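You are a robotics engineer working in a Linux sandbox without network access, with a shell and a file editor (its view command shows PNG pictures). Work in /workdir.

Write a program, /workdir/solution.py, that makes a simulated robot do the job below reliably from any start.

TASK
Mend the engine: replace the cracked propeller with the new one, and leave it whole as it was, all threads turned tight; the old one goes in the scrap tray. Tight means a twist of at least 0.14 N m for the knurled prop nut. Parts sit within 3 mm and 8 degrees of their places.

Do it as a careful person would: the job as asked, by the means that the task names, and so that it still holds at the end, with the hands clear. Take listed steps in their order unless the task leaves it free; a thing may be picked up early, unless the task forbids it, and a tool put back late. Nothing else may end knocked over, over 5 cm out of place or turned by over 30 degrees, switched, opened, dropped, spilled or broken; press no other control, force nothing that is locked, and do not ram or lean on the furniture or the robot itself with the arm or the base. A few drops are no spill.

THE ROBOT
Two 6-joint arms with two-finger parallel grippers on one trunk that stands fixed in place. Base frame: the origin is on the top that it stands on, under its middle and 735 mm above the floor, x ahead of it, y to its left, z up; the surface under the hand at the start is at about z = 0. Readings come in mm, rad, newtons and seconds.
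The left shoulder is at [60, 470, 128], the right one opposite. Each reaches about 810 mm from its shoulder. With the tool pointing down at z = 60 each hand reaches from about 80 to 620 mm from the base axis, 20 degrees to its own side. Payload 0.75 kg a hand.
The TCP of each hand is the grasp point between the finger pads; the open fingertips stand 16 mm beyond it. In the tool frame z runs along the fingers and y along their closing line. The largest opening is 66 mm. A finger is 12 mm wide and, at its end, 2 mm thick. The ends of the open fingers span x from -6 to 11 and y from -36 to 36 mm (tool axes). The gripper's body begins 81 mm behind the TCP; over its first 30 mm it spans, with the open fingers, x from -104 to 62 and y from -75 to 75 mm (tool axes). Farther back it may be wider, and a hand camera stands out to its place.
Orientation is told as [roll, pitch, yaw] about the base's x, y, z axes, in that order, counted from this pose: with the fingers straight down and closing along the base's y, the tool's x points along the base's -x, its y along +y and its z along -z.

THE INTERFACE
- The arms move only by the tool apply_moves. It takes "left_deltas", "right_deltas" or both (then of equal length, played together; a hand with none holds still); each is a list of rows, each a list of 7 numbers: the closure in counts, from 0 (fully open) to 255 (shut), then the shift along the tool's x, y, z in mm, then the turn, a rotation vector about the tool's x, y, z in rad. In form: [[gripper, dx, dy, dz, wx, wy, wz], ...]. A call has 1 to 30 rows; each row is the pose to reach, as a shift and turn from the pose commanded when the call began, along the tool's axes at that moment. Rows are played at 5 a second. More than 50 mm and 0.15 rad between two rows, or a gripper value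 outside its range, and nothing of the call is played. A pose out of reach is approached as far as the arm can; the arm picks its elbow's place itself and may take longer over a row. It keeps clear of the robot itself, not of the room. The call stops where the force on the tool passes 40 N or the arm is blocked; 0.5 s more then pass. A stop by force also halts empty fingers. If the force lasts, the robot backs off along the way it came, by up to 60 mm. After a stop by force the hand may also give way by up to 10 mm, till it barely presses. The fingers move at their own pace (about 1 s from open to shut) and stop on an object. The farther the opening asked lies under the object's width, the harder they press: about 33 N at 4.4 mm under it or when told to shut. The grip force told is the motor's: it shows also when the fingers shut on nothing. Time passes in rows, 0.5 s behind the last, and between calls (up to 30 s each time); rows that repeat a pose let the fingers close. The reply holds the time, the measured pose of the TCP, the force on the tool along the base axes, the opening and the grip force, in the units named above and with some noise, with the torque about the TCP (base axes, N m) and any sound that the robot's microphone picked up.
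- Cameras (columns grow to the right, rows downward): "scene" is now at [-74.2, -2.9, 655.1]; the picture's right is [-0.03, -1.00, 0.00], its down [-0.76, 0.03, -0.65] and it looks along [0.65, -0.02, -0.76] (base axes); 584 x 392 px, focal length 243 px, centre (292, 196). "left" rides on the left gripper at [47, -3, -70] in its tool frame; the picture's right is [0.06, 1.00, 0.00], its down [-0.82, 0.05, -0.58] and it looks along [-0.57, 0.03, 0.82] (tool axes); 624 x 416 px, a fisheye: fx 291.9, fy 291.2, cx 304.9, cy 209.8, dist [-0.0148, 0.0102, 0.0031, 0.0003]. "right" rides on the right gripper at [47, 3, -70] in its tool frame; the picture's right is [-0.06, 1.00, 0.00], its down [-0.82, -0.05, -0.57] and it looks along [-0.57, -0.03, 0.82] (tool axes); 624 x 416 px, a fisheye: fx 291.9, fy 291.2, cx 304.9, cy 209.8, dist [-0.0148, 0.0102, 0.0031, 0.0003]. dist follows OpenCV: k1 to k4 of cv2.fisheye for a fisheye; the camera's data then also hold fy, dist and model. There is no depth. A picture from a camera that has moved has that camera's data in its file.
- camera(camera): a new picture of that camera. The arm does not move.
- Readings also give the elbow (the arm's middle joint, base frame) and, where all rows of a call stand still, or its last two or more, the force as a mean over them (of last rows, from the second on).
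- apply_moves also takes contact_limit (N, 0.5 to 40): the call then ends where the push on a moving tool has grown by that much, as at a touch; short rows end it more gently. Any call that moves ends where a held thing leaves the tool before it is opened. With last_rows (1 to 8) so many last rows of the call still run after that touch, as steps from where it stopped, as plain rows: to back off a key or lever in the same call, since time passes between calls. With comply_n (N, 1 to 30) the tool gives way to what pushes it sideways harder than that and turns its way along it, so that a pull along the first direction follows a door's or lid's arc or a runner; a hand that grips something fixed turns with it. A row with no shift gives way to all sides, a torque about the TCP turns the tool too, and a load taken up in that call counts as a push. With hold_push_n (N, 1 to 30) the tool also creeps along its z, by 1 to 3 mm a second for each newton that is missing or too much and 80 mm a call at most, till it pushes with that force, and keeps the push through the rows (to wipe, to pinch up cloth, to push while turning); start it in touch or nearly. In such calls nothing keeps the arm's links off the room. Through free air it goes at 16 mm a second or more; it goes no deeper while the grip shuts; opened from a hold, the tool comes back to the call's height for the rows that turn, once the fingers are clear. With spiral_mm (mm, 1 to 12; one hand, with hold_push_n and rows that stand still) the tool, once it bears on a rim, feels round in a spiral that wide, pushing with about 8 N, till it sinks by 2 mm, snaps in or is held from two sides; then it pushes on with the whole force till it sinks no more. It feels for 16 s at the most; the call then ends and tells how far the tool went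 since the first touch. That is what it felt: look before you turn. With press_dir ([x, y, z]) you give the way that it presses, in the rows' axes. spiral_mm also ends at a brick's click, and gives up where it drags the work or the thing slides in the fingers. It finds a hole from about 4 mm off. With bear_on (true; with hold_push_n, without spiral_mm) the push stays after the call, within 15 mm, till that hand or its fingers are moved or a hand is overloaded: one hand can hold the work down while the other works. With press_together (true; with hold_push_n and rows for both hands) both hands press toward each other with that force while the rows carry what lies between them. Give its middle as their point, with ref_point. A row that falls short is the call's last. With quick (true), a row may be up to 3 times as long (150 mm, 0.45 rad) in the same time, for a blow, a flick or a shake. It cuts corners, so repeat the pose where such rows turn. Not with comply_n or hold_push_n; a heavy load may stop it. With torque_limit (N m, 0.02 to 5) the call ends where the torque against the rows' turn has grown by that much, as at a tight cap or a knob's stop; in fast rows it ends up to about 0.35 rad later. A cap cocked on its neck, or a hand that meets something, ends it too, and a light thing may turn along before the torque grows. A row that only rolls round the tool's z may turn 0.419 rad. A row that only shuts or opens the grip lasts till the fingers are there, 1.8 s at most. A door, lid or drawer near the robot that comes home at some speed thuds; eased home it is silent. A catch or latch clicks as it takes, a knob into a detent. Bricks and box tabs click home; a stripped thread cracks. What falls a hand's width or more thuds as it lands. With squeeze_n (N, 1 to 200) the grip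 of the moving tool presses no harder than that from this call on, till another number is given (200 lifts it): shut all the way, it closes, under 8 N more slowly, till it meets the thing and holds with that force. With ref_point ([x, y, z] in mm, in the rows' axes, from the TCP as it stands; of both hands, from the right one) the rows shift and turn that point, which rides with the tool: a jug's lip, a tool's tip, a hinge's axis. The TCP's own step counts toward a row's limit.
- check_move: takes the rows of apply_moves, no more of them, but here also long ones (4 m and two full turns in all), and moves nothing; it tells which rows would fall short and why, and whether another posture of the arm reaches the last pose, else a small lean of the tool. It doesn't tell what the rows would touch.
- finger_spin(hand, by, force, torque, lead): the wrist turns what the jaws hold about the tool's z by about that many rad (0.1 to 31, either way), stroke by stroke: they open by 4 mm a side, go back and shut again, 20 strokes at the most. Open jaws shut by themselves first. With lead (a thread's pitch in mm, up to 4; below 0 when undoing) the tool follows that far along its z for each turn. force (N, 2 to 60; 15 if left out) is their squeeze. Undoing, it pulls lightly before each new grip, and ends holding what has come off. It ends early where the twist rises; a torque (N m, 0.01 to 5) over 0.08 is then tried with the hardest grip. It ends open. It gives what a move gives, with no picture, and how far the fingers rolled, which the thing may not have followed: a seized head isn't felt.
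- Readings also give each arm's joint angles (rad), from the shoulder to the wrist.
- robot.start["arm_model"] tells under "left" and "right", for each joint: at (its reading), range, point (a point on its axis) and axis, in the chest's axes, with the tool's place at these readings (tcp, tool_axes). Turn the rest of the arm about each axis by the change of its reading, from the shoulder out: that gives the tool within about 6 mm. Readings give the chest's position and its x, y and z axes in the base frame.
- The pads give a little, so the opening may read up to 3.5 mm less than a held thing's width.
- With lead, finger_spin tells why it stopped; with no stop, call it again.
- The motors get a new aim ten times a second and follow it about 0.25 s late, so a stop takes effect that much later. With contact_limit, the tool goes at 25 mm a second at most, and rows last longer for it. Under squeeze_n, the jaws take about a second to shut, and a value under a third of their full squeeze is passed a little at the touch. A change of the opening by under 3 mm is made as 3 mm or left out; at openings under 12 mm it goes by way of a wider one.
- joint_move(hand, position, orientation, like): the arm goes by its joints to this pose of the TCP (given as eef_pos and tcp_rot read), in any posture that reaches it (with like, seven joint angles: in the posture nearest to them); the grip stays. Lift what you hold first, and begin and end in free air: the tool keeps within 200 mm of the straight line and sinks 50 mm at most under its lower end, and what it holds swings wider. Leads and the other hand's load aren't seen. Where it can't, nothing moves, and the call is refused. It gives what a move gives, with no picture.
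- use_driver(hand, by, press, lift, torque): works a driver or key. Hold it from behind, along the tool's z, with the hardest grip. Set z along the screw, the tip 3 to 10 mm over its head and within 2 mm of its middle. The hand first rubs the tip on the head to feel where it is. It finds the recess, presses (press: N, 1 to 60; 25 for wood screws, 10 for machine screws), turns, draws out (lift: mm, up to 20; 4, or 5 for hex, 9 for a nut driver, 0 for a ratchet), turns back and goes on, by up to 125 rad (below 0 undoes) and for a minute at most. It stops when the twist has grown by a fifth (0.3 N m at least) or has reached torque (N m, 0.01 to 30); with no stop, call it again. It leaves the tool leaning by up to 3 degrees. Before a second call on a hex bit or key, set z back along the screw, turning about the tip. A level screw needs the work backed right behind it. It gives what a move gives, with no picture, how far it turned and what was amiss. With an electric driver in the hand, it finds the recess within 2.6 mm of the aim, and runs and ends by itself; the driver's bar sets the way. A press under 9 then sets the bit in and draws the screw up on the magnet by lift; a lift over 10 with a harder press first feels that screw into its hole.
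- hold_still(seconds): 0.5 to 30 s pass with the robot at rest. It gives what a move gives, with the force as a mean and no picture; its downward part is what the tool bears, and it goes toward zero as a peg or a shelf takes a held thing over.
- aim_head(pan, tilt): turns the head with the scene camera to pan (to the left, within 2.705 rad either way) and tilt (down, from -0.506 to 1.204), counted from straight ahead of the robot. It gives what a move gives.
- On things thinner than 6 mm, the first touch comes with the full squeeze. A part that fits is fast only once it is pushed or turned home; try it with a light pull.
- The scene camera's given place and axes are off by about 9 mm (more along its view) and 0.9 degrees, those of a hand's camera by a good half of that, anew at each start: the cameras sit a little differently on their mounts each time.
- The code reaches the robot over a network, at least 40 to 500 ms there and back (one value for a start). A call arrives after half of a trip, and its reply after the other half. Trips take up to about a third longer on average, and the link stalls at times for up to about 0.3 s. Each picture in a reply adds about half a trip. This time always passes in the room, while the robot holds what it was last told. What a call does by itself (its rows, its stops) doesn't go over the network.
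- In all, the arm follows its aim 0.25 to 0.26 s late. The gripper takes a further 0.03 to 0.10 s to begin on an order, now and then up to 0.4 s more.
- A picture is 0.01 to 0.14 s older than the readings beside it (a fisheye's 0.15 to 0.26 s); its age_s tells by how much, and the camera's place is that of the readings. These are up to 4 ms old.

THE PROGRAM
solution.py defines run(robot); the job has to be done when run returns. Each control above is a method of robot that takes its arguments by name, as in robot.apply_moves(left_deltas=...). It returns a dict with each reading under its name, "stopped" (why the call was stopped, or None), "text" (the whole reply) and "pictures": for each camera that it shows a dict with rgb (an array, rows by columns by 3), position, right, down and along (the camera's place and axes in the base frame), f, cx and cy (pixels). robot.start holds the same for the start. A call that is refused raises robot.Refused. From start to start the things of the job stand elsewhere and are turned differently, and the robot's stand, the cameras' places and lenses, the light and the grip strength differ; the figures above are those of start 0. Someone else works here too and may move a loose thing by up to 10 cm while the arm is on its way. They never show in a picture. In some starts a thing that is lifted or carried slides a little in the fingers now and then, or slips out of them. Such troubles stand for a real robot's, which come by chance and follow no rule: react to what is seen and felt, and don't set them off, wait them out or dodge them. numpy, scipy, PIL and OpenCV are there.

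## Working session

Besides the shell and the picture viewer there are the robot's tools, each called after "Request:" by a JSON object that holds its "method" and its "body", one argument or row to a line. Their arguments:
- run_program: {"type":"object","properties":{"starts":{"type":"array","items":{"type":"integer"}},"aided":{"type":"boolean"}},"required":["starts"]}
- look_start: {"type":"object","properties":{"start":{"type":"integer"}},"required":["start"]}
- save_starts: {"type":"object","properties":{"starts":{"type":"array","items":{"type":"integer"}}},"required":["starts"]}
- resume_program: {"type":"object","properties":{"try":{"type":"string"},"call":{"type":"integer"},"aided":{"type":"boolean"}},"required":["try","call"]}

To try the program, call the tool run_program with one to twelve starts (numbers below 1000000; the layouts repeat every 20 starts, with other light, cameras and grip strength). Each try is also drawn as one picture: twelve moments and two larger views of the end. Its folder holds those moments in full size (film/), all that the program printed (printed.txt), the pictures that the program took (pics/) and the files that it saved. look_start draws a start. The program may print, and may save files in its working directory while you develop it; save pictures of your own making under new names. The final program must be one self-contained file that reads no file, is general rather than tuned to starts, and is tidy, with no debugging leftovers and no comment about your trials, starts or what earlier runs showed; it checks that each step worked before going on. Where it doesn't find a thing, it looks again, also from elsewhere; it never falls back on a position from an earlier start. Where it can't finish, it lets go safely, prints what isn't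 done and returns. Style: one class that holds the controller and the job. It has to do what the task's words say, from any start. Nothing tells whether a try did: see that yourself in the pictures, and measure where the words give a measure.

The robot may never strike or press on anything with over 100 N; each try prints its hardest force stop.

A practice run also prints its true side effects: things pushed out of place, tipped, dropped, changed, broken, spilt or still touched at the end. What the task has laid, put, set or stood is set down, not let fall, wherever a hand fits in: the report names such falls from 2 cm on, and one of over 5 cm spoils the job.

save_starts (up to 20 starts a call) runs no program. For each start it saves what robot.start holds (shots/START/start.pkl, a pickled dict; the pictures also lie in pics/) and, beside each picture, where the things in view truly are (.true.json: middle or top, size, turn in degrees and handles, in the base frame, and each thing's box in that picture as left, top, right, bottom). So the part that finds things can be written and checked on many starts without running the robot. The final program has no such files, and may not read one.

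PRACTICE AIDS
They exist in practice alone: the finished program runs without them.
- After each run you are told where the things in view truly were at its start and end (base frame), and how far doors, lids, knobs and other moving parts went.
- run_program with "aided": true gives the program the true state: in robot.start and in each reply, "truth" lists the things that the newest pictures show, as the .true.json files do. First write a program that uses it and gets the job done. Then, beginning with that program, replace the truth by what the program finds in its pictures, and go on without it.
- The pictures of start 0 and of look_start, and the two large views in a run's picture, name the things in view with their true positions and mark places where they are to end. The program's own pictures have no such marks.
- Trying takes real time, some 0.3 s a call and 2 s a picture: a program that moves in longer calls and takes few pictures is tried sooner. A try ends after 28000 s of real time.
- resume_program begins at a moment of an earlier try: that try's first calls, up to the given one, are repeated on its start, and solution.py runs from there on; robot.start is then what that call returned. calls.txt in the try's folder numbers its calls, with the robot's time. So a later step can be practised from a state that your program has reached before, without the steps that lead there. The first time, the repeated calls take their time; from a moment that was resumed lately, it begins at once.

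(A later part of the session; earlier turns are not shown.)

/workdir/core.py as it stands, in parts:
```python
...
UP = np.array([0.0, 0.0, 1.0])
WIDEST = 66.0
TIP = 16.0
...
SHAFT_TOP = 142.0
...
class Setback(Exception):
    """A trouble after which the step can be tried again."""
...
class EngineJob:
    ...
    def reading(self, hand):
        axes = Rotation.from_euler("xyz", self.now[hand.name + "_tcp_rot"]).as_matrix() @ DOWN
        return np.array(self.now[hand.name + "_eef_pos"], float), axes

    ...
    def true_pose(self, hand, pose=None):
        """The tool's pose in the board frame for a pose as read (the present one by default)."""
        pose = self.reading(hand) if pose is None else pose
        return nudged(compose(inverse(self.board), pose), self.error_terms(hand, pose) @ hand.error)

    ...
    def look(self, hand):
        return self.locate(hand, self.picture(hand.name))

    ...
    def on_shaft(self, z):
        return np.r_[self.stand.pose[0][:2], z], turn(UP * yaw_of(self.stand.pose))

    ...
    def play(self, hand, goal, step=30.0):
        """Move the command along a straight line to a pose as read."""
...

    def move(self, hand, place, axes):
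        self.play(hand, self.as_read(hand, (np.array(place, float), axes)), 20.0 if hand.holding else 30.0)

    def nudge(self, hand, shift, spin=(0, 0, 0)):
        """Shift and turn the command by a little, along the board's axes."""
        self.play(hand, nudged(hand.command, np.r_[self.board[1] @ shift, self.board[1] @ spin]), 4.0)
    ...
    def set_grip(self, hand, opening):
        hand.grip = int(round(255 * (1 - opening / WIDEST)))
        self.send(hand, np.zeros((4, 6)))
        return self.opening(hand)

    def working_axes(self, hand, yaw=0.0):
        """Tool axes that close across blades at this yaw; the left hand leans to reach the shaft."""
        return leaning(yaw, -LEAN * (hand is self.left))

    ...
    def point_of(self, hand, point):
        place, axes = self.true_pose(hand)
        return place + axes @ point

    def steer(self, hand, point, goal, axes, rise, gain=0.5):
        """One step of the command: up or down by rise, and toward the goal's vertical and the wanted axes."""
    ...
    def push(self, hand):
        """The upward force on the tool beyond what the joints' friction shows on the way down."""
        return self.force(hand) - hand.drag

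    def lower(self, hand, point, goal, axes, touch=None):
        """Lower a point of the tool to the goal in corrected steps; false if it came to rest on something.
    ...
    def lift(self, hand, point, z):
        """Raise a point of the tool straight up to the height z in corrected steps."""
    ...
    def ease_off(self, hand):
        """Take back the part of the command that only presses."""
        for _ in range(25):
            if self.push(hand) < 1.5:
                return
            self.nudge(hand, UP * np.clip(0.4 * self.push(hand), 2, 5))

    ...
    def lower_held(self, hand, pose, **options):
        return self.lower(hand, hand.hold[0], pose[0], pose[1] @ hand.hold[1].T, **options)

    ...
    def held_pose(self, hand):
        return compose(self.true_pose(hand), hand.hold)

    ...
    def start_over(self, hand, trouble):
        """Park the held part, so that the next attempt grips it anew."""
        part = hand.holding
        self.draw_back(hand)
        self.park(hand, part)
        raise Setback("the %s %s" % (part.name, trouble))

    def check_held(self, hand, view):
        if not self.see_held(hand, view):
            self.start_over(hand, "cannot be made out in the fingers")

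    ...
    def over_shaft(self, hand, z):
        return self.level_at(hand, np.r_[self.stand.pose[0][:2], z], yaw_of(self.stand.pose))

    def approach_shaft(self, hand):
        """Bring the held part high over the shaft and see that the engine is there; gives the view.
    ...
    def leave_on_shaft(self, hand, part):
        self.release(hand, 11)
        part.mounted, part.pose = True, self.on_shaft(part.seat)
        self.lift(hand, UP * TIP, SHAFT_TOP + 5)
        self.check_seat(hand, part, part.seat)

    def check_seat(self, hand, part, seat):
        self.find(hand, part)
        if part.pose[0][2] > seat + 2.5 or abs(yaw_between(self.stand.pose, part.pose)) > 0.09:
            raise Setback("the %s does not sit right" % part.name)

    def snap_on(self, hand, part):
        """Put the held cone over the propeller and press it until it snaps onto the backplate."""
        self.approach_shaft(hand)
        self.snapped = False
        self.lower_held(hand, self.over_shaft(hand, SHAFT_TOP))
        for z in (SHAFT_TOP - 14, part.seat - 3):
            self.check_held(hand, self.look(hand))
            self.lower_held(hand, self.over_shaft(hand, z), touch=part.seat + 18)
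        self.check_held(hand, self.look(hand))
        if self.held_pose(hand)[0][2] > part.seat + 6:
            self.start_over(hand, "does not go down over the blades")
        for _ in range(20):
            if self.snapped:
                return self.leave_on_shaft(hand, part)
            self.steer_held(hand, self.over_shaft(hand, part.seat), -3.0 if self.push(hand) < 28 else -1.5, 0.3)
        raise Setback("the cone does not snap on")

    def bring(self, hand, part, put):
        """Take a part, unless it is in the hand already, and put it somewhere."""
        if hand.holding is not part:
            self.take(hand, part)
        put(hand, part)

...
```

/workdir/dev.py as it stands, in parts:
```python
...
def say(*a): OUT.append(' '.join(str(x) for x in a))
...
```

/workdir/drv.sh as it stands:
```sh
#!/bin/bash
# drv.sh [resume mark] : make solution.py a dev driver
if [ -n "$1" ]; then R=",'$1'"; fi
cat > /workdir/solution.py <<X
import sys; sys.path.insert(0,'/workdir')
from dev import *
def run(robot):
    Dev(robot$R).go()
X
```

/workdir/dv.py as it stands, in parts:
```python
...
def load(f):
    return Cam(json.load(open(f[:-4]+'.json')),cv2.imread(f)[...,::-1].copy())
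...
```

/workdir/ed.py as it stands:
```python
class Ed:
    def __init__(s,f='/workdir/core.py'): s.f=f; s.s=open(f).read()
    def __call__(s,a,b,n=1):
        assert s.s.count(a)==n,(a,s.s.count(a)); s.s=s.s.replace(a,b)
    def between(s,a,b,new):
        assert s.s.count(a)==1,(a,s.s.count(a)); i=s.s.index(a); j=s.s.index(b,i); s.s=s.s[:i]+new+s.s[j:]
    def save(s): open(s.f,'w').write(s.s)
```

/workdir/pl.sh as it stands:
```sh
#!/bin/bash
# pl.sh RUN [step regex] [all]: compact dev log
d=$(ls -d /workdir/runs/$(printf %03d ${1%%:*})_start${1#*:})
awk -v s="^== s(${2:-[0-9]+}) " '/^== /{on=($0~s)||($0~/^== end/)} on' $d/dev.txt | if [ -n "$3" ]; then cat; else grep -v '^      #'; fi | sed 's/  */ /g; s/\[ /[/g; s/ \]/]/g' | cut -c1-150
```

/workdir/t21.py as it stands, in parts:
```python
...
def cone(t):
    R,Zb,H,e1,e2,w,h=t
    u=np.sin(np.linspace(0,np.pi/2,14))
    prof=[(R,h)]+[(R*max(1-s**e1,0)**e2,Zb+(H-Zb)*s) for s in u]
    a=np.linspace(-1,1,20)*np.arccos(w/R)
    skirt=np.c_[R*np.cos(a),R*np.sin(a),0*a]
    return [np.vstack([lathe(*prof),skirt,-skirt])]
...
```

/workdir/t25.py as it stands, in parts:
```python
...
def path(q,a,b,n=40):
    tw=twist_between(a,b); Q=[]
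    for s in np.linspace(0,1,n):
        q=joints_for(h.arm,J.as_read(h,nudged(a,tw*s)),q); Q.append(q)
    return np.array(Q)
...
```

```bash
cd /workdir && python3 - <<'X'
import pickle,glob,numpy as np
for d in sorted(glob.glob('runs/0[34][458]_start*')):
    try: L=[x for x in pickle.load(open(d+'/log.pkl','rb')) if 'right_force' in x[3]]
    except: continue
    g=[o['right_grip_force'] for n,k,a,o in L if o.get('right_grip_force',0)>15]
    for i,(n,k,a,o) in enumerate(L):
        if 'snap' in o['text']:
            print(d[5:],'grip %.1f'%np.median(g),[L[j][3]['right_force'] for j in (i-2,i-1)],L[i-1][3]['right_ft_torque']); break
L=pickle.load(open('runs/045_start221/log.pkl','rb'))
for n,k,a,o in L:
    if (766<n<792 or 836<n<856) and 'right_force' in o: print(n,o['right_force'],o['right_ft_torque'],np.round(a['right_deltas'][-1][1:],3))
X
```

```text
034_start202 grip 33.0 [[0.1, 0.3, 17.2], [-0.9, -1.0, 19.7]] [-0.37, 0.17, 0.05]
034_start203 grip 33.0 [[-3.0, -3.9, 16.7], [-2.6, -2.6, 21.8]] [-0.4, 0.24, -0.01]
034_start204 grip 33.0 [[-3.2, -5.6, 9.2], [0.2, 2.0, 17.2]] [-0.27, 0.25, 0.01]
034_start205 grip 33.0 [[-6.0, -8.2, 18.7], [-7.8, -13.2, 19.6]] [0.08, -0.1, 0.0]
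034_start206 grip 33.0 [[-1.1, -1.9, 19.7], [-4.8, -8.9, 17.1]] [-0.25, 0.09, 0.03]
034_start207 grip 33.0 [[-1.9, -3.4, 20.2], [0.2, 0.0, 26.1]] [-0.33, 0.23, 0.01]
034_start208 grip 33.0 [[-1.1, -2.1, 19.9], [-1.2, -1.5, 21.7]] [-0.52, 0.24, 0.05]
034_start209 grip 33.0 [[0.9, 0.1, 17.8], [-1.1, -1.3, 19.7]] [-0.44, 0.12, -0.01]
034_start210 grip 33.0 [[3.2, 5.1, 11.6], [0.6, 1.7, 12.7]] [-0.24, 0.16, -0.02]
034_start211 grip 33.0 [[-1.6, -3.2, 18.9], [-2.6, -5.8, 21.6]] [-0.44, 0.38, -0.01]
034_start212 grip 33.0 [[-3.0, -5.5, 20.0], [-5.2, -9.1, 21.2]] [-0.31, 0.28, 0.01]
034_start213 grip 33.0 [[1.9, 3.6, 13.6], [3.3, 5.5, 17.2]] [-0.21, 0.11, 0.03]
038_start302 grip 33.0 [[2.8, 2.5, 14.3], [1.1, -0.2, 17.2]] [-0.31, 0.21, 0.04]
038_start305 grip 33.0 [[4.0, 6.1, 12.5], [2.8, 4.4, 13.8]] [-0.27, 0.13, -0.03]
038_start306 grip 33.0 [[2.3, 2.0, 14.0], [-0.3, 1.2, 15.9]] [-0.37, 0.08, 0.0]
044_start214 grip 32.9 [[-0.8, -0.3, 3.1], [0.0, 0.0, 7.3]] [-0.22, 0.14, 0.02]
044_start215 grip 32.9 [[-1.0, -0.6, 15.7], [-1.1, -2.0, 18.0]] [-0.48, 0.22, 0.02]
044_start216 grip 33.0 [[-1.6, -3.5, 23.9], [-8.6, -12.6, 22.7]] [-0.05, -0.1, 0.0]
045_start216 grip 33.0 [[-7.5, -10.6, 18.8], [-2.5, -7.8, 22.8]] [-0.19, 0.03, 0.01]
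045_start217 grip 33.0 [[-1.4, -2.0, 19.5], [-7.4, -10.3, 18.2]] [-0.13, 0.04, 0.01]
045_start218 grip 33.0 [[-10.9, -16.7, 20.5], [-6.8, -10.2, 25.5]] [-0.2, 0.15, -0.02]
045_start219 grip 32.9 [[-7.4, -13.7, 20.2], [-7.7, -14.3, 21.7]] [0.14, 0.2, -0.01]
045_start220 grip 33.0 [[-8.9, -13.4, 20.5], [-5.9, -7.9, 26.0]] [-0.35, 0.4, -0.04]
045_start222 grip 33.0 [[0.1, 0.2, 20.5], [-0.9, 0.1, 20.9]] [-0.39, 0.05, 0.03]
045_start223 grip 33.0 [[-3.3, -3.9, 19.2], [-5.1, -7.7, 18.4]] [0.07, 0.06, -0.01]
045_start224 grip 33.0 [[-1.0, -1.6, 23.0], [-7.6, -12.8, 17.0]] [0.04, -0.08, 0.02]
045_start225 grip 33.0 [[0.9, 0.7, 14.9], [-0.4, -2.3, 15.0]] [-0.32, 0.27, 0.02]
045_start226 grip 33.0 [[1.1, 1.5, 15.4], [-1.3, -1.2, 17.2]] [-0.39, 0.1, 0.05]
045_start227 grip 33.0 [[-1.4, -1.5, 23.9], [-5.3, -7.7, 23.4]] [-0.2, 0.11, -0.01]
767 [4.6, 8.7, 2.3] [-0.22, 0.09, -0.01] [-1.920e-01 -1.610e-01  2.011e+00  2.000e-03 -6.000e-03  2.000e-03]
768 [5.1, 10.8, 6.0] [-0.31, -0.03, -0.03] [ 0.7   -0.363  2.032  0.     0.     0.   ]
769 [4.9, 10.6, 6.6] [-0.32, -0.05, -0.03] [ 0.364 -0.32   2.027  0.     0.     0.   ]
770 [4.2, 10.5, 7.0] [-0.36, 0.03, -0.03] [ 0.393 -0.351  2.029  0.     0.     0.   ]
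772 [2.5, 8.4, 8.3] [-0.38, -0.01, -0.12] [ 0.027  0.075  3.001 -0.007 -0.029 -0.017]
773 [2.8, 7.0, 10.9] [-0.39, -0.08, -0.11] [ 0.37   0.07   2.994 -0.005 -0.015 -0.014]
774 [2.3, 5.3, 10.3] [-0.38, -0.01, -0.14] [ 4.160e-01 -2.000e-03  2.991e+00 -4.000e-03 -7.000e-03 -7.000e-03]
775 [1.7, 3.8, 12.9] [-0.39, 0.03, -0.12] [ 5.310e-01  4.400e-02  2.982e+00 -3.000e-03 -2.000e-03 -5.000e-03]
776 [-2.6, -3.0, 11.0] [0.04, -0.1, -0.11] [ 0.746  0.176  2.966 -0.003  0.005 -0.004]
777 [-2.4, 0.0, 15.5] [-0.37, 0.08, -0.13] [ 7.140e-01  1.850e-01  2.971e+00 -4.000e-03  7.000e-03 -1.000e-03]
778 [-5.2, -5.8, 13.4] [-0.09, -0.21, -0.12] [ 0.697  0.145  2.977 -0.004  0.007 -0.   ]
779 [-4.5, -4.3, 17.4] [0.03, -0.09, -0.11] [ 0.664  0.15   2.982 -0.003  0.006 -0.   ]
780 [-0.6, 3.0, 23.3] [-0.28, 0.06, -0.04] [ 0.669  0.121  2.986 -0.003  0.005  0.003]
781 [0.6, 2.3, 25.1] [-0.27, 0.25, 0.0] [ 0.654  0.111  2.99  -0.003  0.005  0.003]
782 [-6.9, -9.7, 19.6] [0.16, -0.11, 0.05] [ 0.667  0.088  2.994 -0.004  0.005  0.003]
783 [0.4, 4.3, 30.5] [-0.32, 0.24, 0.02] [0.669 0.051 2.998 0.    0.    0.   ]
784 [-0.8, 2.6, 30.1] [-0.28, 0.25, 0.03] [ 0.704  0.036  1.497 -0.003  0.005  0.003]
785 [1.4, 6.1, 30.5] [-0.32, 0.22, -0.01] [0.736 0.183 2.998 0.    0.    0.   ]
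786 [-4.3, -4.7, 22.5] [0.05, -0.14, 0.03] [ 7.740e-01  1.260e-01  1.499e+00 -5.000e-03  7.000e-03  1.000e-03]
787 [-4.0, -2.6, 28.0] [-0.03, 0.08, 0.0] [ 7.380e-01  1.300e-01  3.005e+00 -4.000e-03  8.000e-03  1.000e-03]
788 [-6.3, -6.5, 27.9] [0.15, 0.05, -0.03] [ 7.440e-01  1.190e-01  3.011e+00 -4.000e-03  8.000e-03  1.000e-03]
789 [-7.8, -8.2, 29.4] [0.15, 0.09, 0.04] [ 7.080e-01  9.900e-02  3.017e+00 -4.000e-03  7.000e-03  1.000e-03]
790 [-7.6, -7.6, 30.3] [0.13, -0.08, 0.0] [ 6.900e-01  5.900e-02  3.023e+00 -4.000e-03  5.000e-03  1.000e-03]
791 [-1.9, -4.4, -0.7] [0.16, -0.14, 0.0] [0.662 0.048 3.026 0.    0.    0.   ]
837 [3.3, 6.1, 6.3] [-0.25, 0.17, -0.03] [0.216 0.141 1.983 0.    0.    0.   ]
839 [1.9, 3.3, 8.9] [-0.33, 0.2, 0.04] [ 0.28   0.184  2.983 -0.    -0.005  0.006]
840 [1.7, 2.7, 11.3] [-0.41, 0.41, 0.07] [0.33  0.191 2.976 0.    0.    0.   ]
841 [1.9, 0.4, 13.7] [-0.44, 0.51, 0.11] [0.336 0.162 2.977 0.    0.    0.   ]
842 [0.5, -0.8, 15.1] [-0.39, 0.61, 0.14] [ 0.342  0.185  2.975 -0.003  0.003  0.005]
843 [-4.8, -8.3, 13.7] [-0.14, 0.42, 0.17] [ 0.351  0.189  2.973 -0.004  0.005  0.005]
844 [-2.9, -6.3, 17.8] [-0.48, 0.63, 0.2] [ 3.10e-01  1.70e-01  2.98e+00 -4.00e-03  5.00e-03  2.00e-03]
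845 [-4.9, -10.9, 19.1] [-0.23, 0.69, 0.23] [ 2.940e-01  1.570e-01  2.982e+00 -4.000e-03  5.000e-03  2.000e-03]
846 [-8.5, -15.1, 19.5] [-0.14, 0.28, 0.13] [ 2.780e-01  1.430e-01  2.984e+00 -4.000e-03  5.000e-03  1.000e-03]
847 [-9.8, -18.6, 20.5] [-0.18, 0.34, 0.1] [0.273 0.138 2.985 0.    0.    0.   ]
848 [-5.0, -9.8, 28.7] [-0.65, 0.7, 0.22] [0.354 0.236 2.972 0.    0.    0.   ]
849 [-4.3, -8.8, 33.3] [-0.78, 1.0, 0.28] [0.354 0.236 2.972 0.    0.    0.   ]
850 [-4.1, -8.6, 35.4] [-0.79, 1.12, 0.38] [0.243 0.172 1.476 0.    0.    0.   ]
851 [-5.7, -10.8, 35.1] [-0.74, 1.22, 0.37] [ 0.271  0.188  1.473 -0.003  0.007  0.002]
852 [-9.3, -18.8, 28.2] [-0.3, 0.75, 0.26] [ 0.267  0.194  1.474 -0.004  0.008  0.002]
853 [-12.3, -23.4, 29.7] [-0.21, 0.59, 0.22] [ 3.90e-01  2.44e-01  2.97e+00 -4.00e-03  8.00e-03  2.00e-03]
854 [2.1, 3.0, 5.2] [-0.29, 0.2, 0.09] [ 4.010e-01  2.120e-01  2.972e+00 -2.000e-03  5.000e-03  2.000e-03]
855 [-1.7, -3.8, 4.5] [0.13, 0.18, 0.05] [ 3.600e-01  1.710e-01  2.977e+00 -2.000e-03  5.000e-03  3.000e-03]
```

```bash
cd /workdir && cat > solution.py <<'X'
import numpy as np
def run(robot):
    def go(rows):
        o=robot.apply_moves(right_deltas=rows); print(o['right_eef_pos'],o['right_force'],o['stopped'],[l for l in o['text'].split('\n') if not l.startswith(('left','right','chest','head','clock'))])
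    print(robot.start['right_eef_pos'])
    go([[0,0,0,-30*min(i,20),0,0,0] for i in range(1,23)])
    go([[0,0,0,10*min(i,2),0,0,0] for i in range(1,5)])
    go([[0,0,0,10*min(i,2),0,0,0] for i in range(1,5)])
X
```

```text
(no output)
```

Request:
{"method": "run_program", "body": {
  "starts": [0]
}}

```text
start 0: the program ran to its end; ended at 4 s after 3 calls; force stops 0; side effects: none; picture: runs/046_start0/film.png
truly, at the start (base frame, mm): engine stand middle [327.0, -10.0, 77.0], turned -89.0 degrees; new propeller middle [442.0, -229.0, 26.0], turned -89.0 degrees; spinner cone middle [329.0, -10.0, 140.0], turned -89.0 degrees; cracked propeller middle [329.0, -10.0, 115.0], turned -89.0 degrees; scrap tray top [457.0, 196.0, 16.0], turned -89.0 degrees; scrap tray middle [457.0, 196.0, 23.0], turned -89.0 degrees; teal project board middle [369.0, -10.0, 14.0], turned -89.0 degrees; engine leaflet middle [646.0, -109.0, 133.0], turned -90.0 degrees
truly, at the end (base frame, mm): engine stand middle [327.0, -10.0, 77.0], turned -89.0 degrees; new propeller middle [442.0, -229.0, 26.0], turned -89.0 degrees; spinner cone middle [329.0, -10.0, 140.0], turned -89.0 degrees; cracked propeller middle [329.0, -10.0, 115.0], turned -89.0 degrees; scrap tray top [457.0, 196.0, 16.0], turned -89.0 degrees; scrap tray middle [457.0, 196.0, 23.0], turned -89.0 degrees; teal project board middle [369.0, -10.0, 14.0], turned -89.0 degrees; engine leaflet middle [646.0, -109.0, 133.0], turned -90.0 degrees
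[256.0, -133.4, 300.8]
[255.7, -134.0, 369.9] [-5.4, -8.3, -9.4] None []
[258.2, -129.8, 344.0] [6.1, 10.4, 6.8] None []
[257.0, -131.3, 323.9] [5.7, 8.8, 7.1] None []
```

```bash
cd /workdir && ./drv.sh && python3 - <<'X'
import glob,re,numpy as np
rows=[]
for d in sorted(glob.glob('runs/0[34][3458]_start*')):
    try: t=open(d+'/dev.txt').read()
    except: continue
    for m in re.finditer(r'#(\d+) ([lr]) \[.*?\] cz(\S+) Fz (\S+)',t):
        rows.append((abs(float(m.group(3)))-1.5*abs(float(m.group(4))),d[5:],m.group(1),m.group(2),m.group(3),m.group(4)))
rows=[r for r in rows if r[1]!='045_start221']
rows.sort(reverse=True)
print(len(rows)); 
for r in rows[:14]: print(r)
X
```

```text
25717
(37.55, '033_start105', '959', 'r', '38', '-0.3')
(35.95, '033_start105', '929', 'r', '43', '-4.7')
(35.4, '033_start105', '902', 'r', '39', '-2.4')
(34.65, '033_start105', '930', 'r', '39', '-2.9')
(33.95, '033_start105', '903', 'r', '35', '-0.7')
(32.95, '033_start105', '960', 'r', '34', '0.7')
(32.55, '033_start105', '958', 'r', '42', '-6.3')
(31.65, '033_start105', '878', 'r', '33', '0.9')
(31.6, '033_start105', '877', 'r', '37', '-3.6')
(30.85, '033_start105', '954', 'r', '31', '0.1')
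(30.25, '033_start105', '961', 'r', '31', '0.5')
(29.65, '033_start105', '932', 'r', '31', '-0.9')
(29.15, '045_start218', '36', 'r', '35', '-3.9')
(28.5, '033_start105', '879', 'r', '30', '1.0')
```

```bash
cd /workdir && python3 - <<'X'
import glob,re,numpy as np
rows=[]
for d in sorted(glob.glob('runs/0[34][458]_start*')):
    try: t=open(d+'/dev.txt').read()
    except: continue
    for m in re.finditer(r'#(\d+) ([lr]) \[.*?\] cz(\S+) Fz (\S+)',t):
        rows.append((round(abs(float(m.group(3)))-1.5*abs(float(m.group(4))),1),d[5:],m.group(1),m.group(2),m.group(3),m.group(4)))
rows=[r for r in rows if r[1]!='045_start221']
rows.sort(reverse=True)
for r in rows[:12]: print(r)
X
./pl.sh 45:218 1 all | grep -v TRUE | sed -n 22,42p
```

```text
(29.1, '045_start218', '36', 'r', '35', '-3.9')
(23.1, '045_start218', '37', 'r', '30', '-4.6')
(18.7, '045_start218', '85', 'r', '31', '-8.2')
(18.6, '045_start218', '35', 'r', '38', '-12.9')
(17.9, '045_start220', '32', 'r', '23', '-3.4')
(16.9, '034_start212', '345', 'l', '21', '-2.7')
(15.5, '034_start212', '344', 'l', '20', '-3.0')
(15.2, '034_start202', '313', 'l', '16', '-0.5')
(14.9, '045_start218', '39', 'r', '23', '-5.4')
(14.9, '045_start217', '335', 'l', '16', '-0.7')
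(14.5, '034_start212', '343', 'l', '19', '-3.0')
(14.4, '045_start220', '33', 'r', '18', '-2.4')
 lower True [-40. -0.3 105.3] goal [-39.9 -0.6 105.4] drag 2.7
 #25 r [-40. 1.8 126.1] cz8 Fz 1.8 Tz 0.0 op 54.7 
 #26 r [-40. -0.6 105.5] cz13 Fz -10.1 Tz 0.01 op 54.7 
 #27 r [-42.5 -4.2 105.6] cz18 Fz -19.6 Tz 0.06 op 54.7 
 #28 r [-42.1 -2.9 106.5] cz22 Fz -19.2 Tz 0.02 op 54.7 
 #29 r [-41.2 -2.3 106.9] cz27 Fz -23.7 Tz 0.0 op 54.7 
 #30 r [-39.2 -0.8 107.5] cz29 Fz -20.9 Tz 0.01 op 54.7 
 #31 r [-38.8 -0.1 107.4] cz31 Fz -18.5 Tz -0.01 op 54.7 
 #32 r [-39.3 -1.1 107.8] cz36 Fz -23.4 Tz 0.01 op 54.7 
 #33 r [-40.1 -0.9 108.3] cz38 Fz -24.7 Tz -0.01 op 54.7 
 #34 r [-40.7 -0. 109.5] cz39 Fz -21.4 Tz 0.02 op 54.7 
 #35 r [-39.2 2.7 106.6] cz38 Fz -12.9 Tz -0.02 op 54.7 
 #36 r [-39.1 3.1 106.] cz35 Fz -3.9 Tz -0.05 op 54.7 
 #37 r [-39.8 2.9 106.3] cz30 Fz -4.6 Tz -0.06 op 54.7 
 #38 r [-40.3 0.6 106.2] cz26 Fz -9.0 Tz -0.09 op 54.7 
 #39 r [-40.3 0.2 106.] cz23 Fz -5.4 Tz -0.05 op 54.7 
 #40 r [-40.5 -0.1 106.1] cz19 Fz -5.1 Tz -0.03 op 54.7 
 #41 r [-41.2 -2.2 106.4] cz14 Fz -6.2 Tz -0.08 op 54.7 
 #42 r [-41. -2.1 106.3] cz10 Fz -1.7 Tz -0.04 op 54.7 
 #43 r [-40.9 -2.2 106.3] cz6 Fz -3.5 Tz -0.04 op 54.7 
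 #44 r [-40.7 -2.2 106.3] cz2 Fz -5.0 Tz 0.01 op 54.7 
```

```bash
cd /workdir && cp core.py core_v10.py && python3 - <<'X'
from ed import *
rep=Ed()
rep('''    def move(self, hand, place, axes):
        self.play(''','''    def move(self, hand, place, axes):
        """Go straight to a tool pose through free air, where a command far from the hand is one the robot gave up."""
        if np.linalg.norm(hand.command[0] - self.reading(hand)[0]) > 25:
            hand.command = self.reading(hand)
        self.play(''')
rep.between('''    def snap_on(self, hand, part):''','''    def bring(self, hand, part, put):''','''    def stand_on_backplate(self, hand, cone):
        """Lower the held cone over the propeller until it stands square on the backplate."""
        self.approach_shaft(hand)
        self.lower_held(hand, self.over_shaft(hand, SHAFT_TOP))
        self.check_held(hand, self.look(hand))
        self.lower_held(hand, self.over_shaft(hand, SHAFT_TOP - 14), touch=cone.seat + 18)
        for _ in range(4):
            self.check_held(hand, self.look(hand))
            if hand.hold[0][2] < TIP + 1:
                self.start_over(hand, "has slid in the fingers")
            self.lower_held(hand, self.over_shaft(hand, cone.seat - 3), touch=cone.seat + 18)
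            self.check_held(hand, self.look(hand))
            place, axes = self.held_pose(hand)
            if self.snapped or place[2] < cone.seat + 1.6 and np.hypot(*axes[:2, 2]) < 0.04:
                return
            self.ease_off(hand)
            self.lift(hand, hand.hold[0], place[2] + 8)
        self.start_over(hand, "does not go down onto the backplate")

    def press_until_snap(self, hand, point, most, give):
        """Press a point of the tool down the shaft until a snap is heard, it pushes with most or has sunk by give."""
        start, axes = self.point_of(hand, point), self.true_pose(hand)[1]
        for _ in range(25):
            force = np.linalg.norm(self.now[hand.name + "_force"])
            if self.snapped or self.push(hand) > most or force > 36 or self.point_of(hand, point)[2] < start[2] - give:
                return
            self.steer(hand, point, self.on_shaft(0)[0], axes, -3.0 if force < 28 else -1.5, 0.3)

    def snap_on(self, hand, cone):
        """Press the cone onto the backplate; if that takes more than the grip bears, with the fingertips on its dome."""
        self.snapped = False
        self.stand_on_backplate(hand, cone)
        self.press_until_snap(hand, hand.hold[0], 26, 2)
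        self.leave_on_shaft(hand, cone)
        if not self.snapped:
            self.set_grip(hand, 30)
            self.lower(hand, UP * TIP, self.on_shaft(cone.seat + 52)[0], self.working_axes(hand), cone.seat + 62)
            self.press_until_snap(hand, UP * TIP, 34, 5)
            self.ease_off(hand)
            self.lift(hand, UP * TIP, cone.seat + cone.height + 6)
            self.check_seat(hand, cone, cone.seat)
        if not self.snapped:
            raise Setback("the cone does not snap on")

''')
rep.save()
X
cat exp4.py | head -40; awk 'length>120' core.py
```

```text
from dev import *
class Exp(Dev):
    def check_still_there(s,hand,part):
        super().check_still_there(hand,part)
        if part is not s.washer and part.name not in s.done:
            z=s.true_pose(hand)[0][2]; goal,axes=s.true_pose(hand)
            while s.true_pose(hand)[0][2]<z+5.5: s.steer(hand,np.zeros(3),goal,axes,2.0)
            s.fake=s.true_pose(hand)[0][2]-z; s.done.add(part.name); print('shallow',part.name,s.fake)
    def pick_up(s,hand,part):
        f,s.fake=s.fake,0
        if f:
            real=hand.hold; s.lift(hand,real[0],part.pose[0][2]+5)
            hand.hold=real[0]-[0,0,f],real[1]
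        super().pick_up(hand,part)
        """Press the cone onto the backplate; if that takes more than the grip bears, with the fingertips on its dome."""
```

```bash
cd /workdir && python3 - <<'X'
from ed import *
rep=Ed()
rep('''        """Press the cone onto the backplate; if that takes more than the grip bears, with the fingertips on its dome."""''','''        """Press the cone onto the backplate; if the grip does not bear that, with the fingertips on its dome."""''')
rep('''            self.check_held(hand, self.look(hand))
            place, axes = self.held_pose(hand)
            if self.snapped or place[2] < cone.seat + 1.6 and np.hypot(*axes[:2, 2]) < 0.04:
                return
''','''            if self.snapped:
                return
            self.check_held(hand, self.look(hand))
            place, axes = self.held_pose(hand)
            if place[2] < cone.seat + 1.6 and np.hypot(*axes[:2, 2]) < 0.04:
                return
''')
rep.save()
X
cat > exp5.py <<'X'
from dev import *
class Exp(Dev):
    def press_until_snap(s,hand,point,most,give):
        say('  PRESS',most)
        super().press_until_snap(hand,point,5 if most==26 else most,give)
X
cat > solution.py <<'X'
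import sys; sys.path.insert(0,'/workdir')
from exp5 import *
def run(robot):
    Exp(robot,'045_start218/s9').go()
X
```

```text
(no output)
```

Request:
{"method": "resume_program", "body": {
  "try": "045_start218",
  "call": 740,
  "aided": true
}}

```text
start 218: the program ran to its end; ended at 2746 s after 1414 calls; force stops 0; side effects: none; picture: runs/047_start218/film.png
truly, at the start (base frame, mm): engine stand middle [328.0, -20.0, 77.0], turned -90.0 degrees; new propeller middle [440.0, -240.0, 26.0], turned -90.0 degrees; spinner cone middle [330.0, -20.0, 140.0], turned -90.0 degrees; cracked propeller middle [330.0, -20.0, 115.0], turned -90.0 degrees; scrap tray top [460.0, 185.0, 16.0], turned -90.0 degrees; teal project board middle [370.0, -20.0, 14.0], turned -90.0 degrees; scrap tray middle [460.0, 185.0, 23.0], turned -90.0 degrees; engine leaflet middle [643.0, -20.0, 133.0], turned -90.0 degrees
truly, at the end (base frame, mm): engine stand middle [330.0, -28.0, 77.0], turned -99.0 degrees; new propeller middle [332.0, -28.0, 115.0], turned -99.0 degrees; prop washer middle [332.0, -28.0, 124.0], turned -99.0 degrees; spinner cone middle [332.0, -28.0, 140.0], turned -102.0 degrees; cracked propeller middle [457.0, 183.0, 22.0], turned -89.0 degrees; scrap tray top [453.0, 185.0, 16.0], turned -90.0 degrees; teal project board middle [369.0, -22.0, 14.0], turned -90.0 degrees; scrap tray middle [453.0, 185.0, 23.0], turned -90.0 degrees; engine leaflet middle [643.0, -20.0, 133.0], turned -90.0 degrees
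Trying again: the right arm was stopped: stopped in row 3 (right hand): the held thing left the tool; the commanded pose is now the measured one
Trying again: the right arm was stopped: stopped in row 3 (right hand): the held thing left the tool; the commanded pose is now the measured one
Trying again: the right arm was stopped: stopped in row 1 (right hand): the held thing left the tool; the commanded pose is now the measured one
Trying again: the right arm was stopped: stopped in row 3 (right hand): the held thing left the tool; the commanded pose is now the measured one
Trying again: the right arm was stopped: stopped in row 3 (right hand): the held thing left the tool; the commanded pose is now the measured one
Trying again: the right arm was stopped: stopped in row 3 (right hand): the held thing left the tool; the commanded pose is now the measured one
Trying again: the right arm was stopped: stopped in row 3 (right hand): the held thing left the tool; the commanded pose is now the measured one
Trying again: the right arm was stopped: stopped in row 3 (right hand): the held thing left the tool; the commanded pose is now the measured one
Stopped: too many setbacks. Not done: put the spinner cone on; take the hands away.
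```

```bash
cd /workdir && ./pl.sh 47:218 9 all | grep -v 'stops so far' | awk '/PRESS 26/{c++} c==1' | cut -c1-120 | grep -v 'TRUE.*cone.*\[-3[89]\. -[0-9]\. 10[67]\. ' | head -110
```

```text
 PRESS 26
 #813 r [-40.1 -2.2 106.7] cz-4 Fz 6.3 Tz -0.03 op 54.7 
 #814 r [-40.3 -2.5 106.8] cz-2 Fz 1.3 Tz 0.03 op 54.7 
 #815 r [-40. -1.1 127.2] cz-2 Fz 2.8 Tz 0.0 op 65.9 
 #816 r [-40.7 -2.3 127.4] cz3 Fz -4.2 Tz 0.02 op 65.9 
 #817 r [-40.2 -1.6 134.7] cz1 Fz -3.1 Tz -0.01 op 65.9 
 #818 r [-40.1 -1.4 140.5] cz-0 Fz -2.2 Tz -0.04 op 65.9 
 #819 r [-40.3 -1.5 145.2] cz0 Fz -3.6 Tz -0.02 op 65.9 
 #820 r [-39.8 -0.7 152.1] cz-2 Fz -4.5 Tz 0.01 op 65.9 
 #821 r [-40.2 -1.5 156.] cz-1 Fz -4.0 Tz 0.02 op 65.9 
 #822 r [-40.1 -1.3 162.7] cz-2 Fz -4.6 Tz 0.0 op 65.9 
 #823 r [-39.9 -1. 167.8] cz-2 Fz -5.4 Tz 0.03 op 65.9 
 #824 r [-40.1 -1.6 172.4] cz-2 Fz -5.2 Tz 0.01 op 65.9 
 #825 r [-39.6 -0.8 177.1] cz-2 Fz -4.8 Tz 0.0 op 65.9 
 #826 r [-40. -1.4 182.3] cz-2 Fz -5.6 Tz 0.04 op 65.9 
 #827 r [-40.1 -1.3 187.3] cz-2 Fz -5.5 Tz 0.01 op 65.9 
 #828 r [-39.7 -1.1 192.7] cz-2 Fz -5.7 Tz 0.02 op 65.9 
 #829 r [-39.8 -1. 198.1] cz-3 Fz -6.4 Tz 0.03 op 65.9 
 view7 #830 r sure True sur [-0.1 0.1 0.1] tool [-39.8 -0.9 198.1]
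 see spinner cone True [-39.9 -1.9 106.2] y-1.6 | stand [-40. -1.9 12.] y-1.6
 #831 r [-40.3 -0.4 198.3] cz-3 Fz -5.7 Tz -0.03 op 29.9 
 #832 r [-39.9 -0.3 194.7] cz-3 Fz 4.6 Tz -0.08 op 29.9 
 #833 r [-39.8 -0.6 186.] cz3 Fz 5.2 Tz 0.01 op 29.9 
 #834 r [-39.5 -0.8 180.8] cz6 Fz 6.5 Tz 0.01 op 29.9 
 #835 r [-39.5 -0.9 180.8] cz4 Fz 6.6 Tz 0.0 op 29.9 
 #836 r [-39.9 -1.4 180.7] cz2 Fz 8.6 Tz 0.0 op 30.1 
 lower False [-40. -1.3 164.7] goal [-40. -1.9 158.] drag 5.2
 PRESS 34
 #837 r [-40. -1.4 180.6] cz-1 Fz 9.5 Tz 0.0 op 30.1 
 #838 r [-40. -1.4 180.5] cz-3 Fz 9.8 Tz 0.02 op 30.1 
 #839 r [-40.3 -1.7 180.3] cz-6 Fz 12.2 Tz -0.01 op 30.1 
 #840 r [-40.6 -2.2 180.5] cz-9 Fz 1.9 Tz 0.04 op 30.2 
 #841 r [-40.6 -2. 180.3] cz-12 Fz 4.8 Tz 0.04 op 30.2 
 #842 r [-40.6 -1.9 180.3] cz-15 Fz 10.6 Tz 0.01 op 30.2 
 #843 r [-40.4 -1.7 180.1] cz-18 Fz 12.9 Tz -0.03 op 30.2 
 #844 r [-40.4 -1.9 179.9] cz-21 Fz 12.1 Tz -0.03 op 30.2 
 #845 r [-40.3 -1.8 179.9] cz-24 Fz 19.8 Tz 0.01 op 30.2 
 #846 r [-40.2 -1.4 179.8] cz-27 Fz 24.3 Tz 0.01 op 30.4 
 #847 r [-40.1 -0.5 179.3] cz-29 Fz 21.2 Tz 0.0 op 30.6 
 !! #848 None ['heard: snap']
 #848 r [-40.4 -1.2 178.5] cz-31 Fz 20.9 Tz -0.07 op 30.8 
 #849 r [-40.2 -1.2 178.5] cz-26 Fz 13.9 Tz 0.02 op 30.8 
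 #850 r [-40.2 -1.1 178.6] cz-23 Fz 13.4 Tz 0.05 op 30.8 
 #851 r [-40.3 -1. 178.7] cz-20 Fz 12.3 Tz -0.03 op 31.0 
 #852 r [-40.2 -1. 178.6] cz-17 Fz 8.2 Tz 0.05 op 31.0 
 #853 r [-40.3 -1. 178.6] cz-15 Fz 8.3 Tz 0.05 op 31.0 
 #854 r [-40.2 -1. 178.7] cz-13 Fz 3.6 Tz 0.03 op 31.0 
 #855 r [-40. -2.5 179.2] cz-9 Fz -0.5 Tz 0.01 op 30.6 
 #856 r [-39.7 -3.1 179.7] cz-4 Fz -4.1 Tz 0.05 op 30.2 
 !! #857 stopped in row 3 (right hand): the held thing left the tool; the commanded pose is now the measured one ['stopp
 #857 r [-39.4 -3.5 182.7] cz0 Fz 3.3 Tz -0.02 op 29.9 
 SETBACK the right arm was stopped: stopped in row 3 (right hand): the held thing left the tool; the commanded pose is n
 #858 r [-39.4 -3.6 182.8] cz-0 Fz 3.1 Tz 0.03 op 65.9 
 #859 r [-38.3 0.2 193.9] cz6 Fz 5.4 Tz 0.05 op 65.9 
 view8 #860 r sure True sur [-0.2 0. -0.1] tool [-38.4 0.2 193.8]
 see spinner cone True [-40.1 -2.2 105.4] y-1.5 | stand [-40.2 -2.4 12.] y-1.5
 #861 r [-38.7 0.4 182.] cz11 Fz 4.9 Tz 0.01 op 65.9 
 #862 r [-39.2 0.8 175.4] cz10 Fz 4.5 Tz 0.0 op 65.9 
 #863 r [-40.3 0.2 167.8] cz11 Fz 4.8 Tz 0.02 op 65.9 
 #864 r [-40.5 -0.2 161.5] cz10 Fz 3.6 Tz 0.0 op 65.9 
 #865 r [-40.5 0.2 154.6] cz10 Fz 3.2 Tz 0.04 op 65.9 
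 #866 r [-40.7 -0.2 148.3] cz11 Fz 4.4 Tz -0.03 op 65.9 
 #867 r [-40.3 0.3 145.5] cz9 Fz 3.5 Tz -0.02 op 65.9 
 #868 r [-40.6 0. 141.4] cz10 Fz 2.2 Tz -0.03 op 65.9 
 #869 r [-40.3 0.3 140.] cz8 Fz 1.7 Tz -0.03 op 65.9 
 #870 r [-40.5 0.1 137.1] cz9 Fz 1.8 Tz -0.03 op 65.9 
 #871 r [-40.3 0.4 136.7] cz7 Fz 3.2 Tz 0.0 op 65.9 
 #872 r [-40.4 -0.4 132.9] cz9 Fz 2.1 Tz 0.02 op 65.9 
 #873 r [-40.5 -0. 132.1] cz8 Fz 2.2 Tz 0.01 op 65.9 
 #874 r [-39.9 0.6 131.4] cz7 Fz 1.3 Tz 0.0 op 65.9 
 #875 r [-40.2 -0.1 128.3] cz8 Fz 3.2 Tz 0.0 op 65.9 
 #876 r [-40.1 0.2 127.4] cz7 Fz 3.0 Tz 0.02 op 65.9 
 lower True [-40.2 -1.9 105.9] goal [-40.1 -2.2 105.4] drag 2.5
 #877 r [-40.3 -0.5 125.6] cz8 Fz 0.3 Tz -0.09 op 54.7 
 TRUE #878 engine stand [-42. -3. 12. -1. 0.]
 TRUE #878 spinner cone [-40. -3. 106. 0. 0.]
 #878 r [-40.8 -3.1 105.4] cz13 Fz -12.6 Tz -0.02 op 54.7 
 TRUE #879 engine stand [-43. -5. 12. -1. 0.]
 TRUE #879 new propeller [-41. -5. 109. -1. 0.]
 TRUE #879 spinner cone [-41. -5. 106. 0. 0.]
 #879 r [-41.6 -5.3 105.7] cz18 Fz -18.5 Tz 0.01 op 54.7 
 #880 r [-40.8 -5.5 106.1] cz23 Fz -20.9 Tz 0.03 op 54.7 
 TRUE #881 engine stand [-41. -2. 15. -2. 0.]
 TRUE #881 new propeller [-39. -3. 111. -1. 0.]
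 TRUE #881 spinner cone [-39. -3. 109. -1. 0.]
 #881 r [-39.6 -3.4 109.] cz22 Fz -23.6 Tz 0.03 op 54.7 
 #882 r [-39.8 -1.8 108.7] cz25 Fz -18.0 Tz 0.02 op 54.7 
 #883 r [-40.4 -2.6 109.5] cz29 Fz -24.9 Tz 0.02 op 54.7 
 TRUE #884 engine stand [-40. 1. 12. -2. 1.]
 TRUE #884 new propeller [-38. 0. 108. -1. 1.]
 #884 r [-39.2 -0.8 107.4] cz27 Fz -15.4 Tz -0.01 op 54.7 
 TRUE #885 spinner cone [-38. 1. 106. -1. 0.]
 #885 r [-38.8 0.6 105.8] cz25 Fz -5.7 Tz -0.03 op 54.7 
 #886 r [-39.1 0.7 105.9] cz21 Fz -3.5 Tz -0.05 op 54.7 
 #887 r [-39.2 0.4 106.1] cz17 Fz -1.1 Tz -0.09 op 54.7 
 #888 r [-39.6 -0.7 105.9] cz13 Fz -2.6 Tz -0.04 op 54.7 
 TRUE #889 spinner cone [-40. 0. 106. -1. 0.]
 #889 r [-39.7 -0.9 106.1] cz9 Fz -4.1 Tz -0.05 op 54.7 
 #890 r [-40. -1.1 106.3] cz5 Fz -2.3 Tz -0.05 op 54.7 
 #891 r [-40.1 -1.1 106.3] cz1 Fz 4.9 Tz -0.08 op 54.7 
 TRUE #892 engine stand [-41. -1. 12. -2. 0.]
 #892 l [-50. 281. 240.] cz0 Fz 1.2 Tz 0.01 op 0.0 
 #893 l [-49.9 281.3 239.7] cz0 Fz 0.9 Tz -0.02 op 0.0 
 view9 #894 l sure True sur [0.1 0.5 0.8] tool [-49.7 281.8 240.5]
 #895 l [-90.6 193.1 143.7] cz0 Fz -1.5 Tz -0.13 op 0.0 
 view10 #896 l sure True sur [-0. -0.1 -0.3] tool [-90.6 193. 143.4]
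 TRUE #897 new propeller [-39. -2. 109. -2. 0.]
 #897 l [-80.1 71. 61.] cz-2 Fz 2.5 Tz 0.1 op 0.0 
 view11 #898 l sure True sur [0.3 0.6 -0.4] tool [-79.8 71.5 60.6]
 #899 l [-75.6 57. 60.1] cz-2 Fz 2.1 Tz -0.12 op 0.0 
```

```bash
cd /workdir && python3 - <<'X'
from ed import *
rep=Ed()
rep('''            self.ease_off(hand)
            self.lift(hand, UP * TIP, cone.seat + cone.height + 6)
''','''            self.ease_off(hand)
            self.set_grip(hand, WIDEST)
            self.lift(hand, UP * TIP, cone.seat + cone.height + 6)
''')
rep.save()
X
```

```text
(no output)
```

Request:
{"method": "resume_program", "body": {
  "try": "045_start218",
  "call": 740,
  "aided": true
}}

```text
start 218: the program ran to its end; ended at 1191 s after 142 calls; force stops 0; side effects: none; picture: runs/048_start218/film.png
truly, at the start (base frame, mm): engine stand middle [328.0, -20.0, 77.0], turned -90.0 degrees; new propeller middle [440.0, -240.0, 26.0], turned -90.0 degrees; spinner cone middle [330.0, -20.0, 140.0], turned -90.0 degrees; cracked propeller middle [330.0, -20.0, 115.0], turned -90.0 degrees; scrap tray top [460.0, 185.0, 16.0], turned -90.0 degrees; teal project board middle [370.0, -20.0, 14.0], turned -90.0 degrees; scrap tray middle [460.0, 185.0, 23.0], turned -90.0 degrees; engine leaflet middle [643.0, -20.0, 133.0], turned -90.0 degrees
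truly, at the end (base frame, mm): engine stand middle [328.0, -21.0, 77.0], turned -92.0 degrees; new propeller middle [331.0, -22.0, 115.0], turned -91.0 degrees; spinner cone middle [330.0, -21.0, 140.0], turned -93.0 degrees; cracked propeller middle [459.0, 184.0, 22.0], turned -89.0 degrees; scrap tray top [454.0, 187.0, 16.0], turned -90.0 degrees; scrap tray middle [454.0, 187.0, 23.0], turned -90.0 degrees; teal project board middle [370.0, -20.0, 14.0], turned -90.0 degrees; engine leaflet middle [643.0, -20.0, 133.0], turned -90.0 degrees
The engine is mended.
```

```bash
cd /workdir && ./pl.sh 48:218 9 all | grep -v 'stops so far' | awk '/PRESS 34/{c++} c>=1' | cut -c1-120 | head -50;  ./drv.sh 045_start221/s9
```

```text
 PRESS 34
 TRUE #856 spinner cone [-39. -1. 107. -3. 0.]
 #856 r [-39.7 -1.9 180.4] cz-3 Fz 9.4 Tz -0.01 op 30.1 
 #857 r [-40. -1.6 180.] cz-5 Fz 11.4 Tz 0.01 op 30.1 
 #858 r [-40.3 -1.9 179.8] cz-8 Fz 13.7 Tz -0.04 op 30.2 
 #859 r [-40.5 -2.3 180.1] cz-11 Fz 3.3 Tz -0.01 op 30.2 
 #860 r [-40.3 -2.3 180.] cz-14 Fz 13.6 Tz 0.0 op 30.2 
 #861 r [-40.1 -2.3 180.] cz-17 Fz 9.1 Tz 0.05 op 30.2 
 #862 r [-40.1 -2. 179.8] cz-20 Fz 20.1 Tz -0.03 op 30.2 
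 #863 r [-39.9 -1.6 179.6] cz-23 Fz 22.0 Tz -0.01 op 30.4 
 #864 r [-39.9 -1.7 179.6] cz-26 Fz 15.0 Tz 0.01 op 30.4 
 #865 r [-40.1 -1.3 179.3] cz-29 Fz 25.6 Tz 0.01 op 30.4 
 #866 r [-40.2 -1.1 179.2] cz-31 Fz 25.1 Tz 0.02 op 30.4 
 !! #867 None ['heard: snap']
 #867 r [-40.4 -1.8 178.4] cz-34 Fz 25.9 Tz 0.02 op 30.8 
 #868 r [-40.3 -2. 178.4] cz-29 Fz 16.1 Tz 0.01 op 30.8 
 #869 r [-40.3 -1.9 178.4] cz-24 Fz 15.0 Tz 0.04 op 31.0 
 #870 r [-40.2 -1.8 178.5] cz-21 Fz 11.9 Tz 0.01 op 31.0 
 #871 r [-40.2 -1.8 178.4] cz-18 Fz 10.5 Tz 0.01 op 31.0 
 #872 r [-40.2 -1.7 178.5] cz-16 Fz 7.9 Tz 0.07 op 31.1 
 #873 r [-40.2 -1.7 178.5] cz-14 Fz 6.5 Tz 0.07 op 31.1 
 #874 r [-39.9 -4. 167.1] cz-3 Fz -4.2 Tz -0.03 op 66.1 
 #875 r [-40.3 -4.7 170.1] cz-1 Fz -5.0 Tz -0.01 op 66.1 
 #876 r [-40.1 -4.1 177.1] cz-3 Fz -5.9 Tz -0.01 op 66.1 
 #877 r [-40. -4.2 181.3] cz-2 Fz -5.5 Tz -0.01 op 66.1 
 #878 r [-40.1 -3.8 186.7] cz-2 Fz -6.2 Tz 0.02 op 66.1 
 #879 r [-39.5 -3.8 192.] cz-3 Fz -5.3 Tz 0.01 op 66.1 
 #880 r [-40. -4.4 196.4] cz-2 Fz -5.3 Tz -0.03 op 66.1 
 view15 #881 r sure True sur [-0. 0.1 -0.1] tool [-40. -4.2 196.4]
 see spinner cone True [-39.8 -2.1 105.5] y-1.7 | stand [-39.8 -2.3 12.] y-1.7
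== end #882 t1191 real 315
```

Request:
{"method": "resume_program", "body": {
  "try": "045_start221",
  "call": 702,
  "aided": true
}}

```text
start 221: the program ran to its end; ended at 1200 s after 100 calls; force stops 0; side effects: none; picture: runs/049_start221/film.png
truly, at the start (base frame, mm): engine stand middle [328.0, -20.0, 77.0], turned -90.0 degrees; new propeller middle [440.0, -240.0, 26.0], turned -90.0 degrees; spinner cone middle [330.0, -20.0, 140.0], turned -90.0 degrees; cracked propeller middle [330.0, -20.0, 115.0], turned -90.0 degrees; scrap tray top [460.0, 185.0, 16.0], turned -90.0 degrees; scrap tray middle [460.0, 185.0, 23.0], turned -90.0 degrees; teal project board middle [370.0, -20.0, 14.0], turned -90.0 degrees; engine leaflet middle [641.0, -49.0, 133.0], turned -89.0 degrees
truly, at the end (base frame, mm): engine stand middle [325.0, -24.0, 77.0], turned -89.0 degrees; new propeller middle [328.0, -24.0, 115.0], turned -89.0 degrees; spinner cone middle [327.0, -24.0, 140.0], turned -90.0 degrees; cracked propeller middle [457.0, 185.0, 22.0], turned -89.0 degrees; scrap tray top [455.0, 186.0, 16.0], turned -90.0 degrees; scrap tray middle [455.0, 186.0, 23.0], turned -90.0 degrees; teal project board middle [370.0, -20.0, 14.0], turned -90.0 degrees; engine leaflet middle [641.0, -49.0, 133.0], turned -89.0 degrees
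The engine is mended.
```

```bash
cd /workdir && cat > exp6.py <<'X'
from dev import *
class Exp(Dev):
    offs=[(0,3.0),(3.0,0),(-2,-2)]
    def lower_held(s,hand,pose,**o):
        if pose[0][2]==103 and s.offs:
            d=s.offs.pop(0); pose=pose[0]+np.r_[d,0],pose[1]; say('  OFFSET',d)
        return super().lower_held(hand,pose,**o)
    def press_until_snap(s,hand,point,most,give):
        say('  PRESS',most)
        super().press_until_snap(hand,point,most,give)
X
cat > solution.py <<'X'
import sys; sys.path.insert(0,'/workdir')
from exp6 import *
def run(robot):
    Exp(robot,'045_start221/s9').go()
X
```

```text
(no output)
```

Request:
{"method": "resume_program", "body": {
  "try": "045_start221",
  "call": 702,
  "aided": true
}}

```text
start 221: the program ran to its end; ended at 1246 s after 138 calls; force stops 0; side effects: none; picture: runs/050_start221/film.png
truly, at the start (base frame, mm): engine stand middle [328.0, -20.0, 77.0], turned -90.0 degrees; new propeller middle [440.0, -240.0, 26.0], turned -90.0 degrees; spinner cone middle [330.0, -20.0, 140.0], turned -90.0 degrees; cracked propeller middle [330.0, -20.0, 115.0], turned -90.0 degrees; scrap tray top [460.0, 185.0, 16.0], turned -90.0 degrees; scrap tray middle [460.0, 185.0, 23.0], turned -90.0 degrees; teal project board middle [370.0, -20.0, 14.0], turned -90.0 degrees; engine leaflet middle [641.0, -49.0, 133.0], turned -89.0 degrees
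truly, at the end (base frame, mm): engine stand middle [326.0, -24.0, 77.0], turned -89.0 degrees; new propeller middle [327.0, -24.0, 115.0], turned -91.0 degrees; spinner cone middle [328.0, -24.0, 140.0], turned -91.0 degrees; cracked propeller middle [457.0, 185.0, 22.0], turned -89.0 degrees; scrap tray top [455.0, 186.0, 16.0], turned -90.0 degrees; scrap tray middle [455.0, 186.0, 23.0], turned -90.0 degrees; teal project board middle [370.0, -20.0, 14.0], turned -90.0 degrees; engine leaflet middle [641.0, -49.0, 133.0], turned -89.0 degrees
The engine is mended.
```

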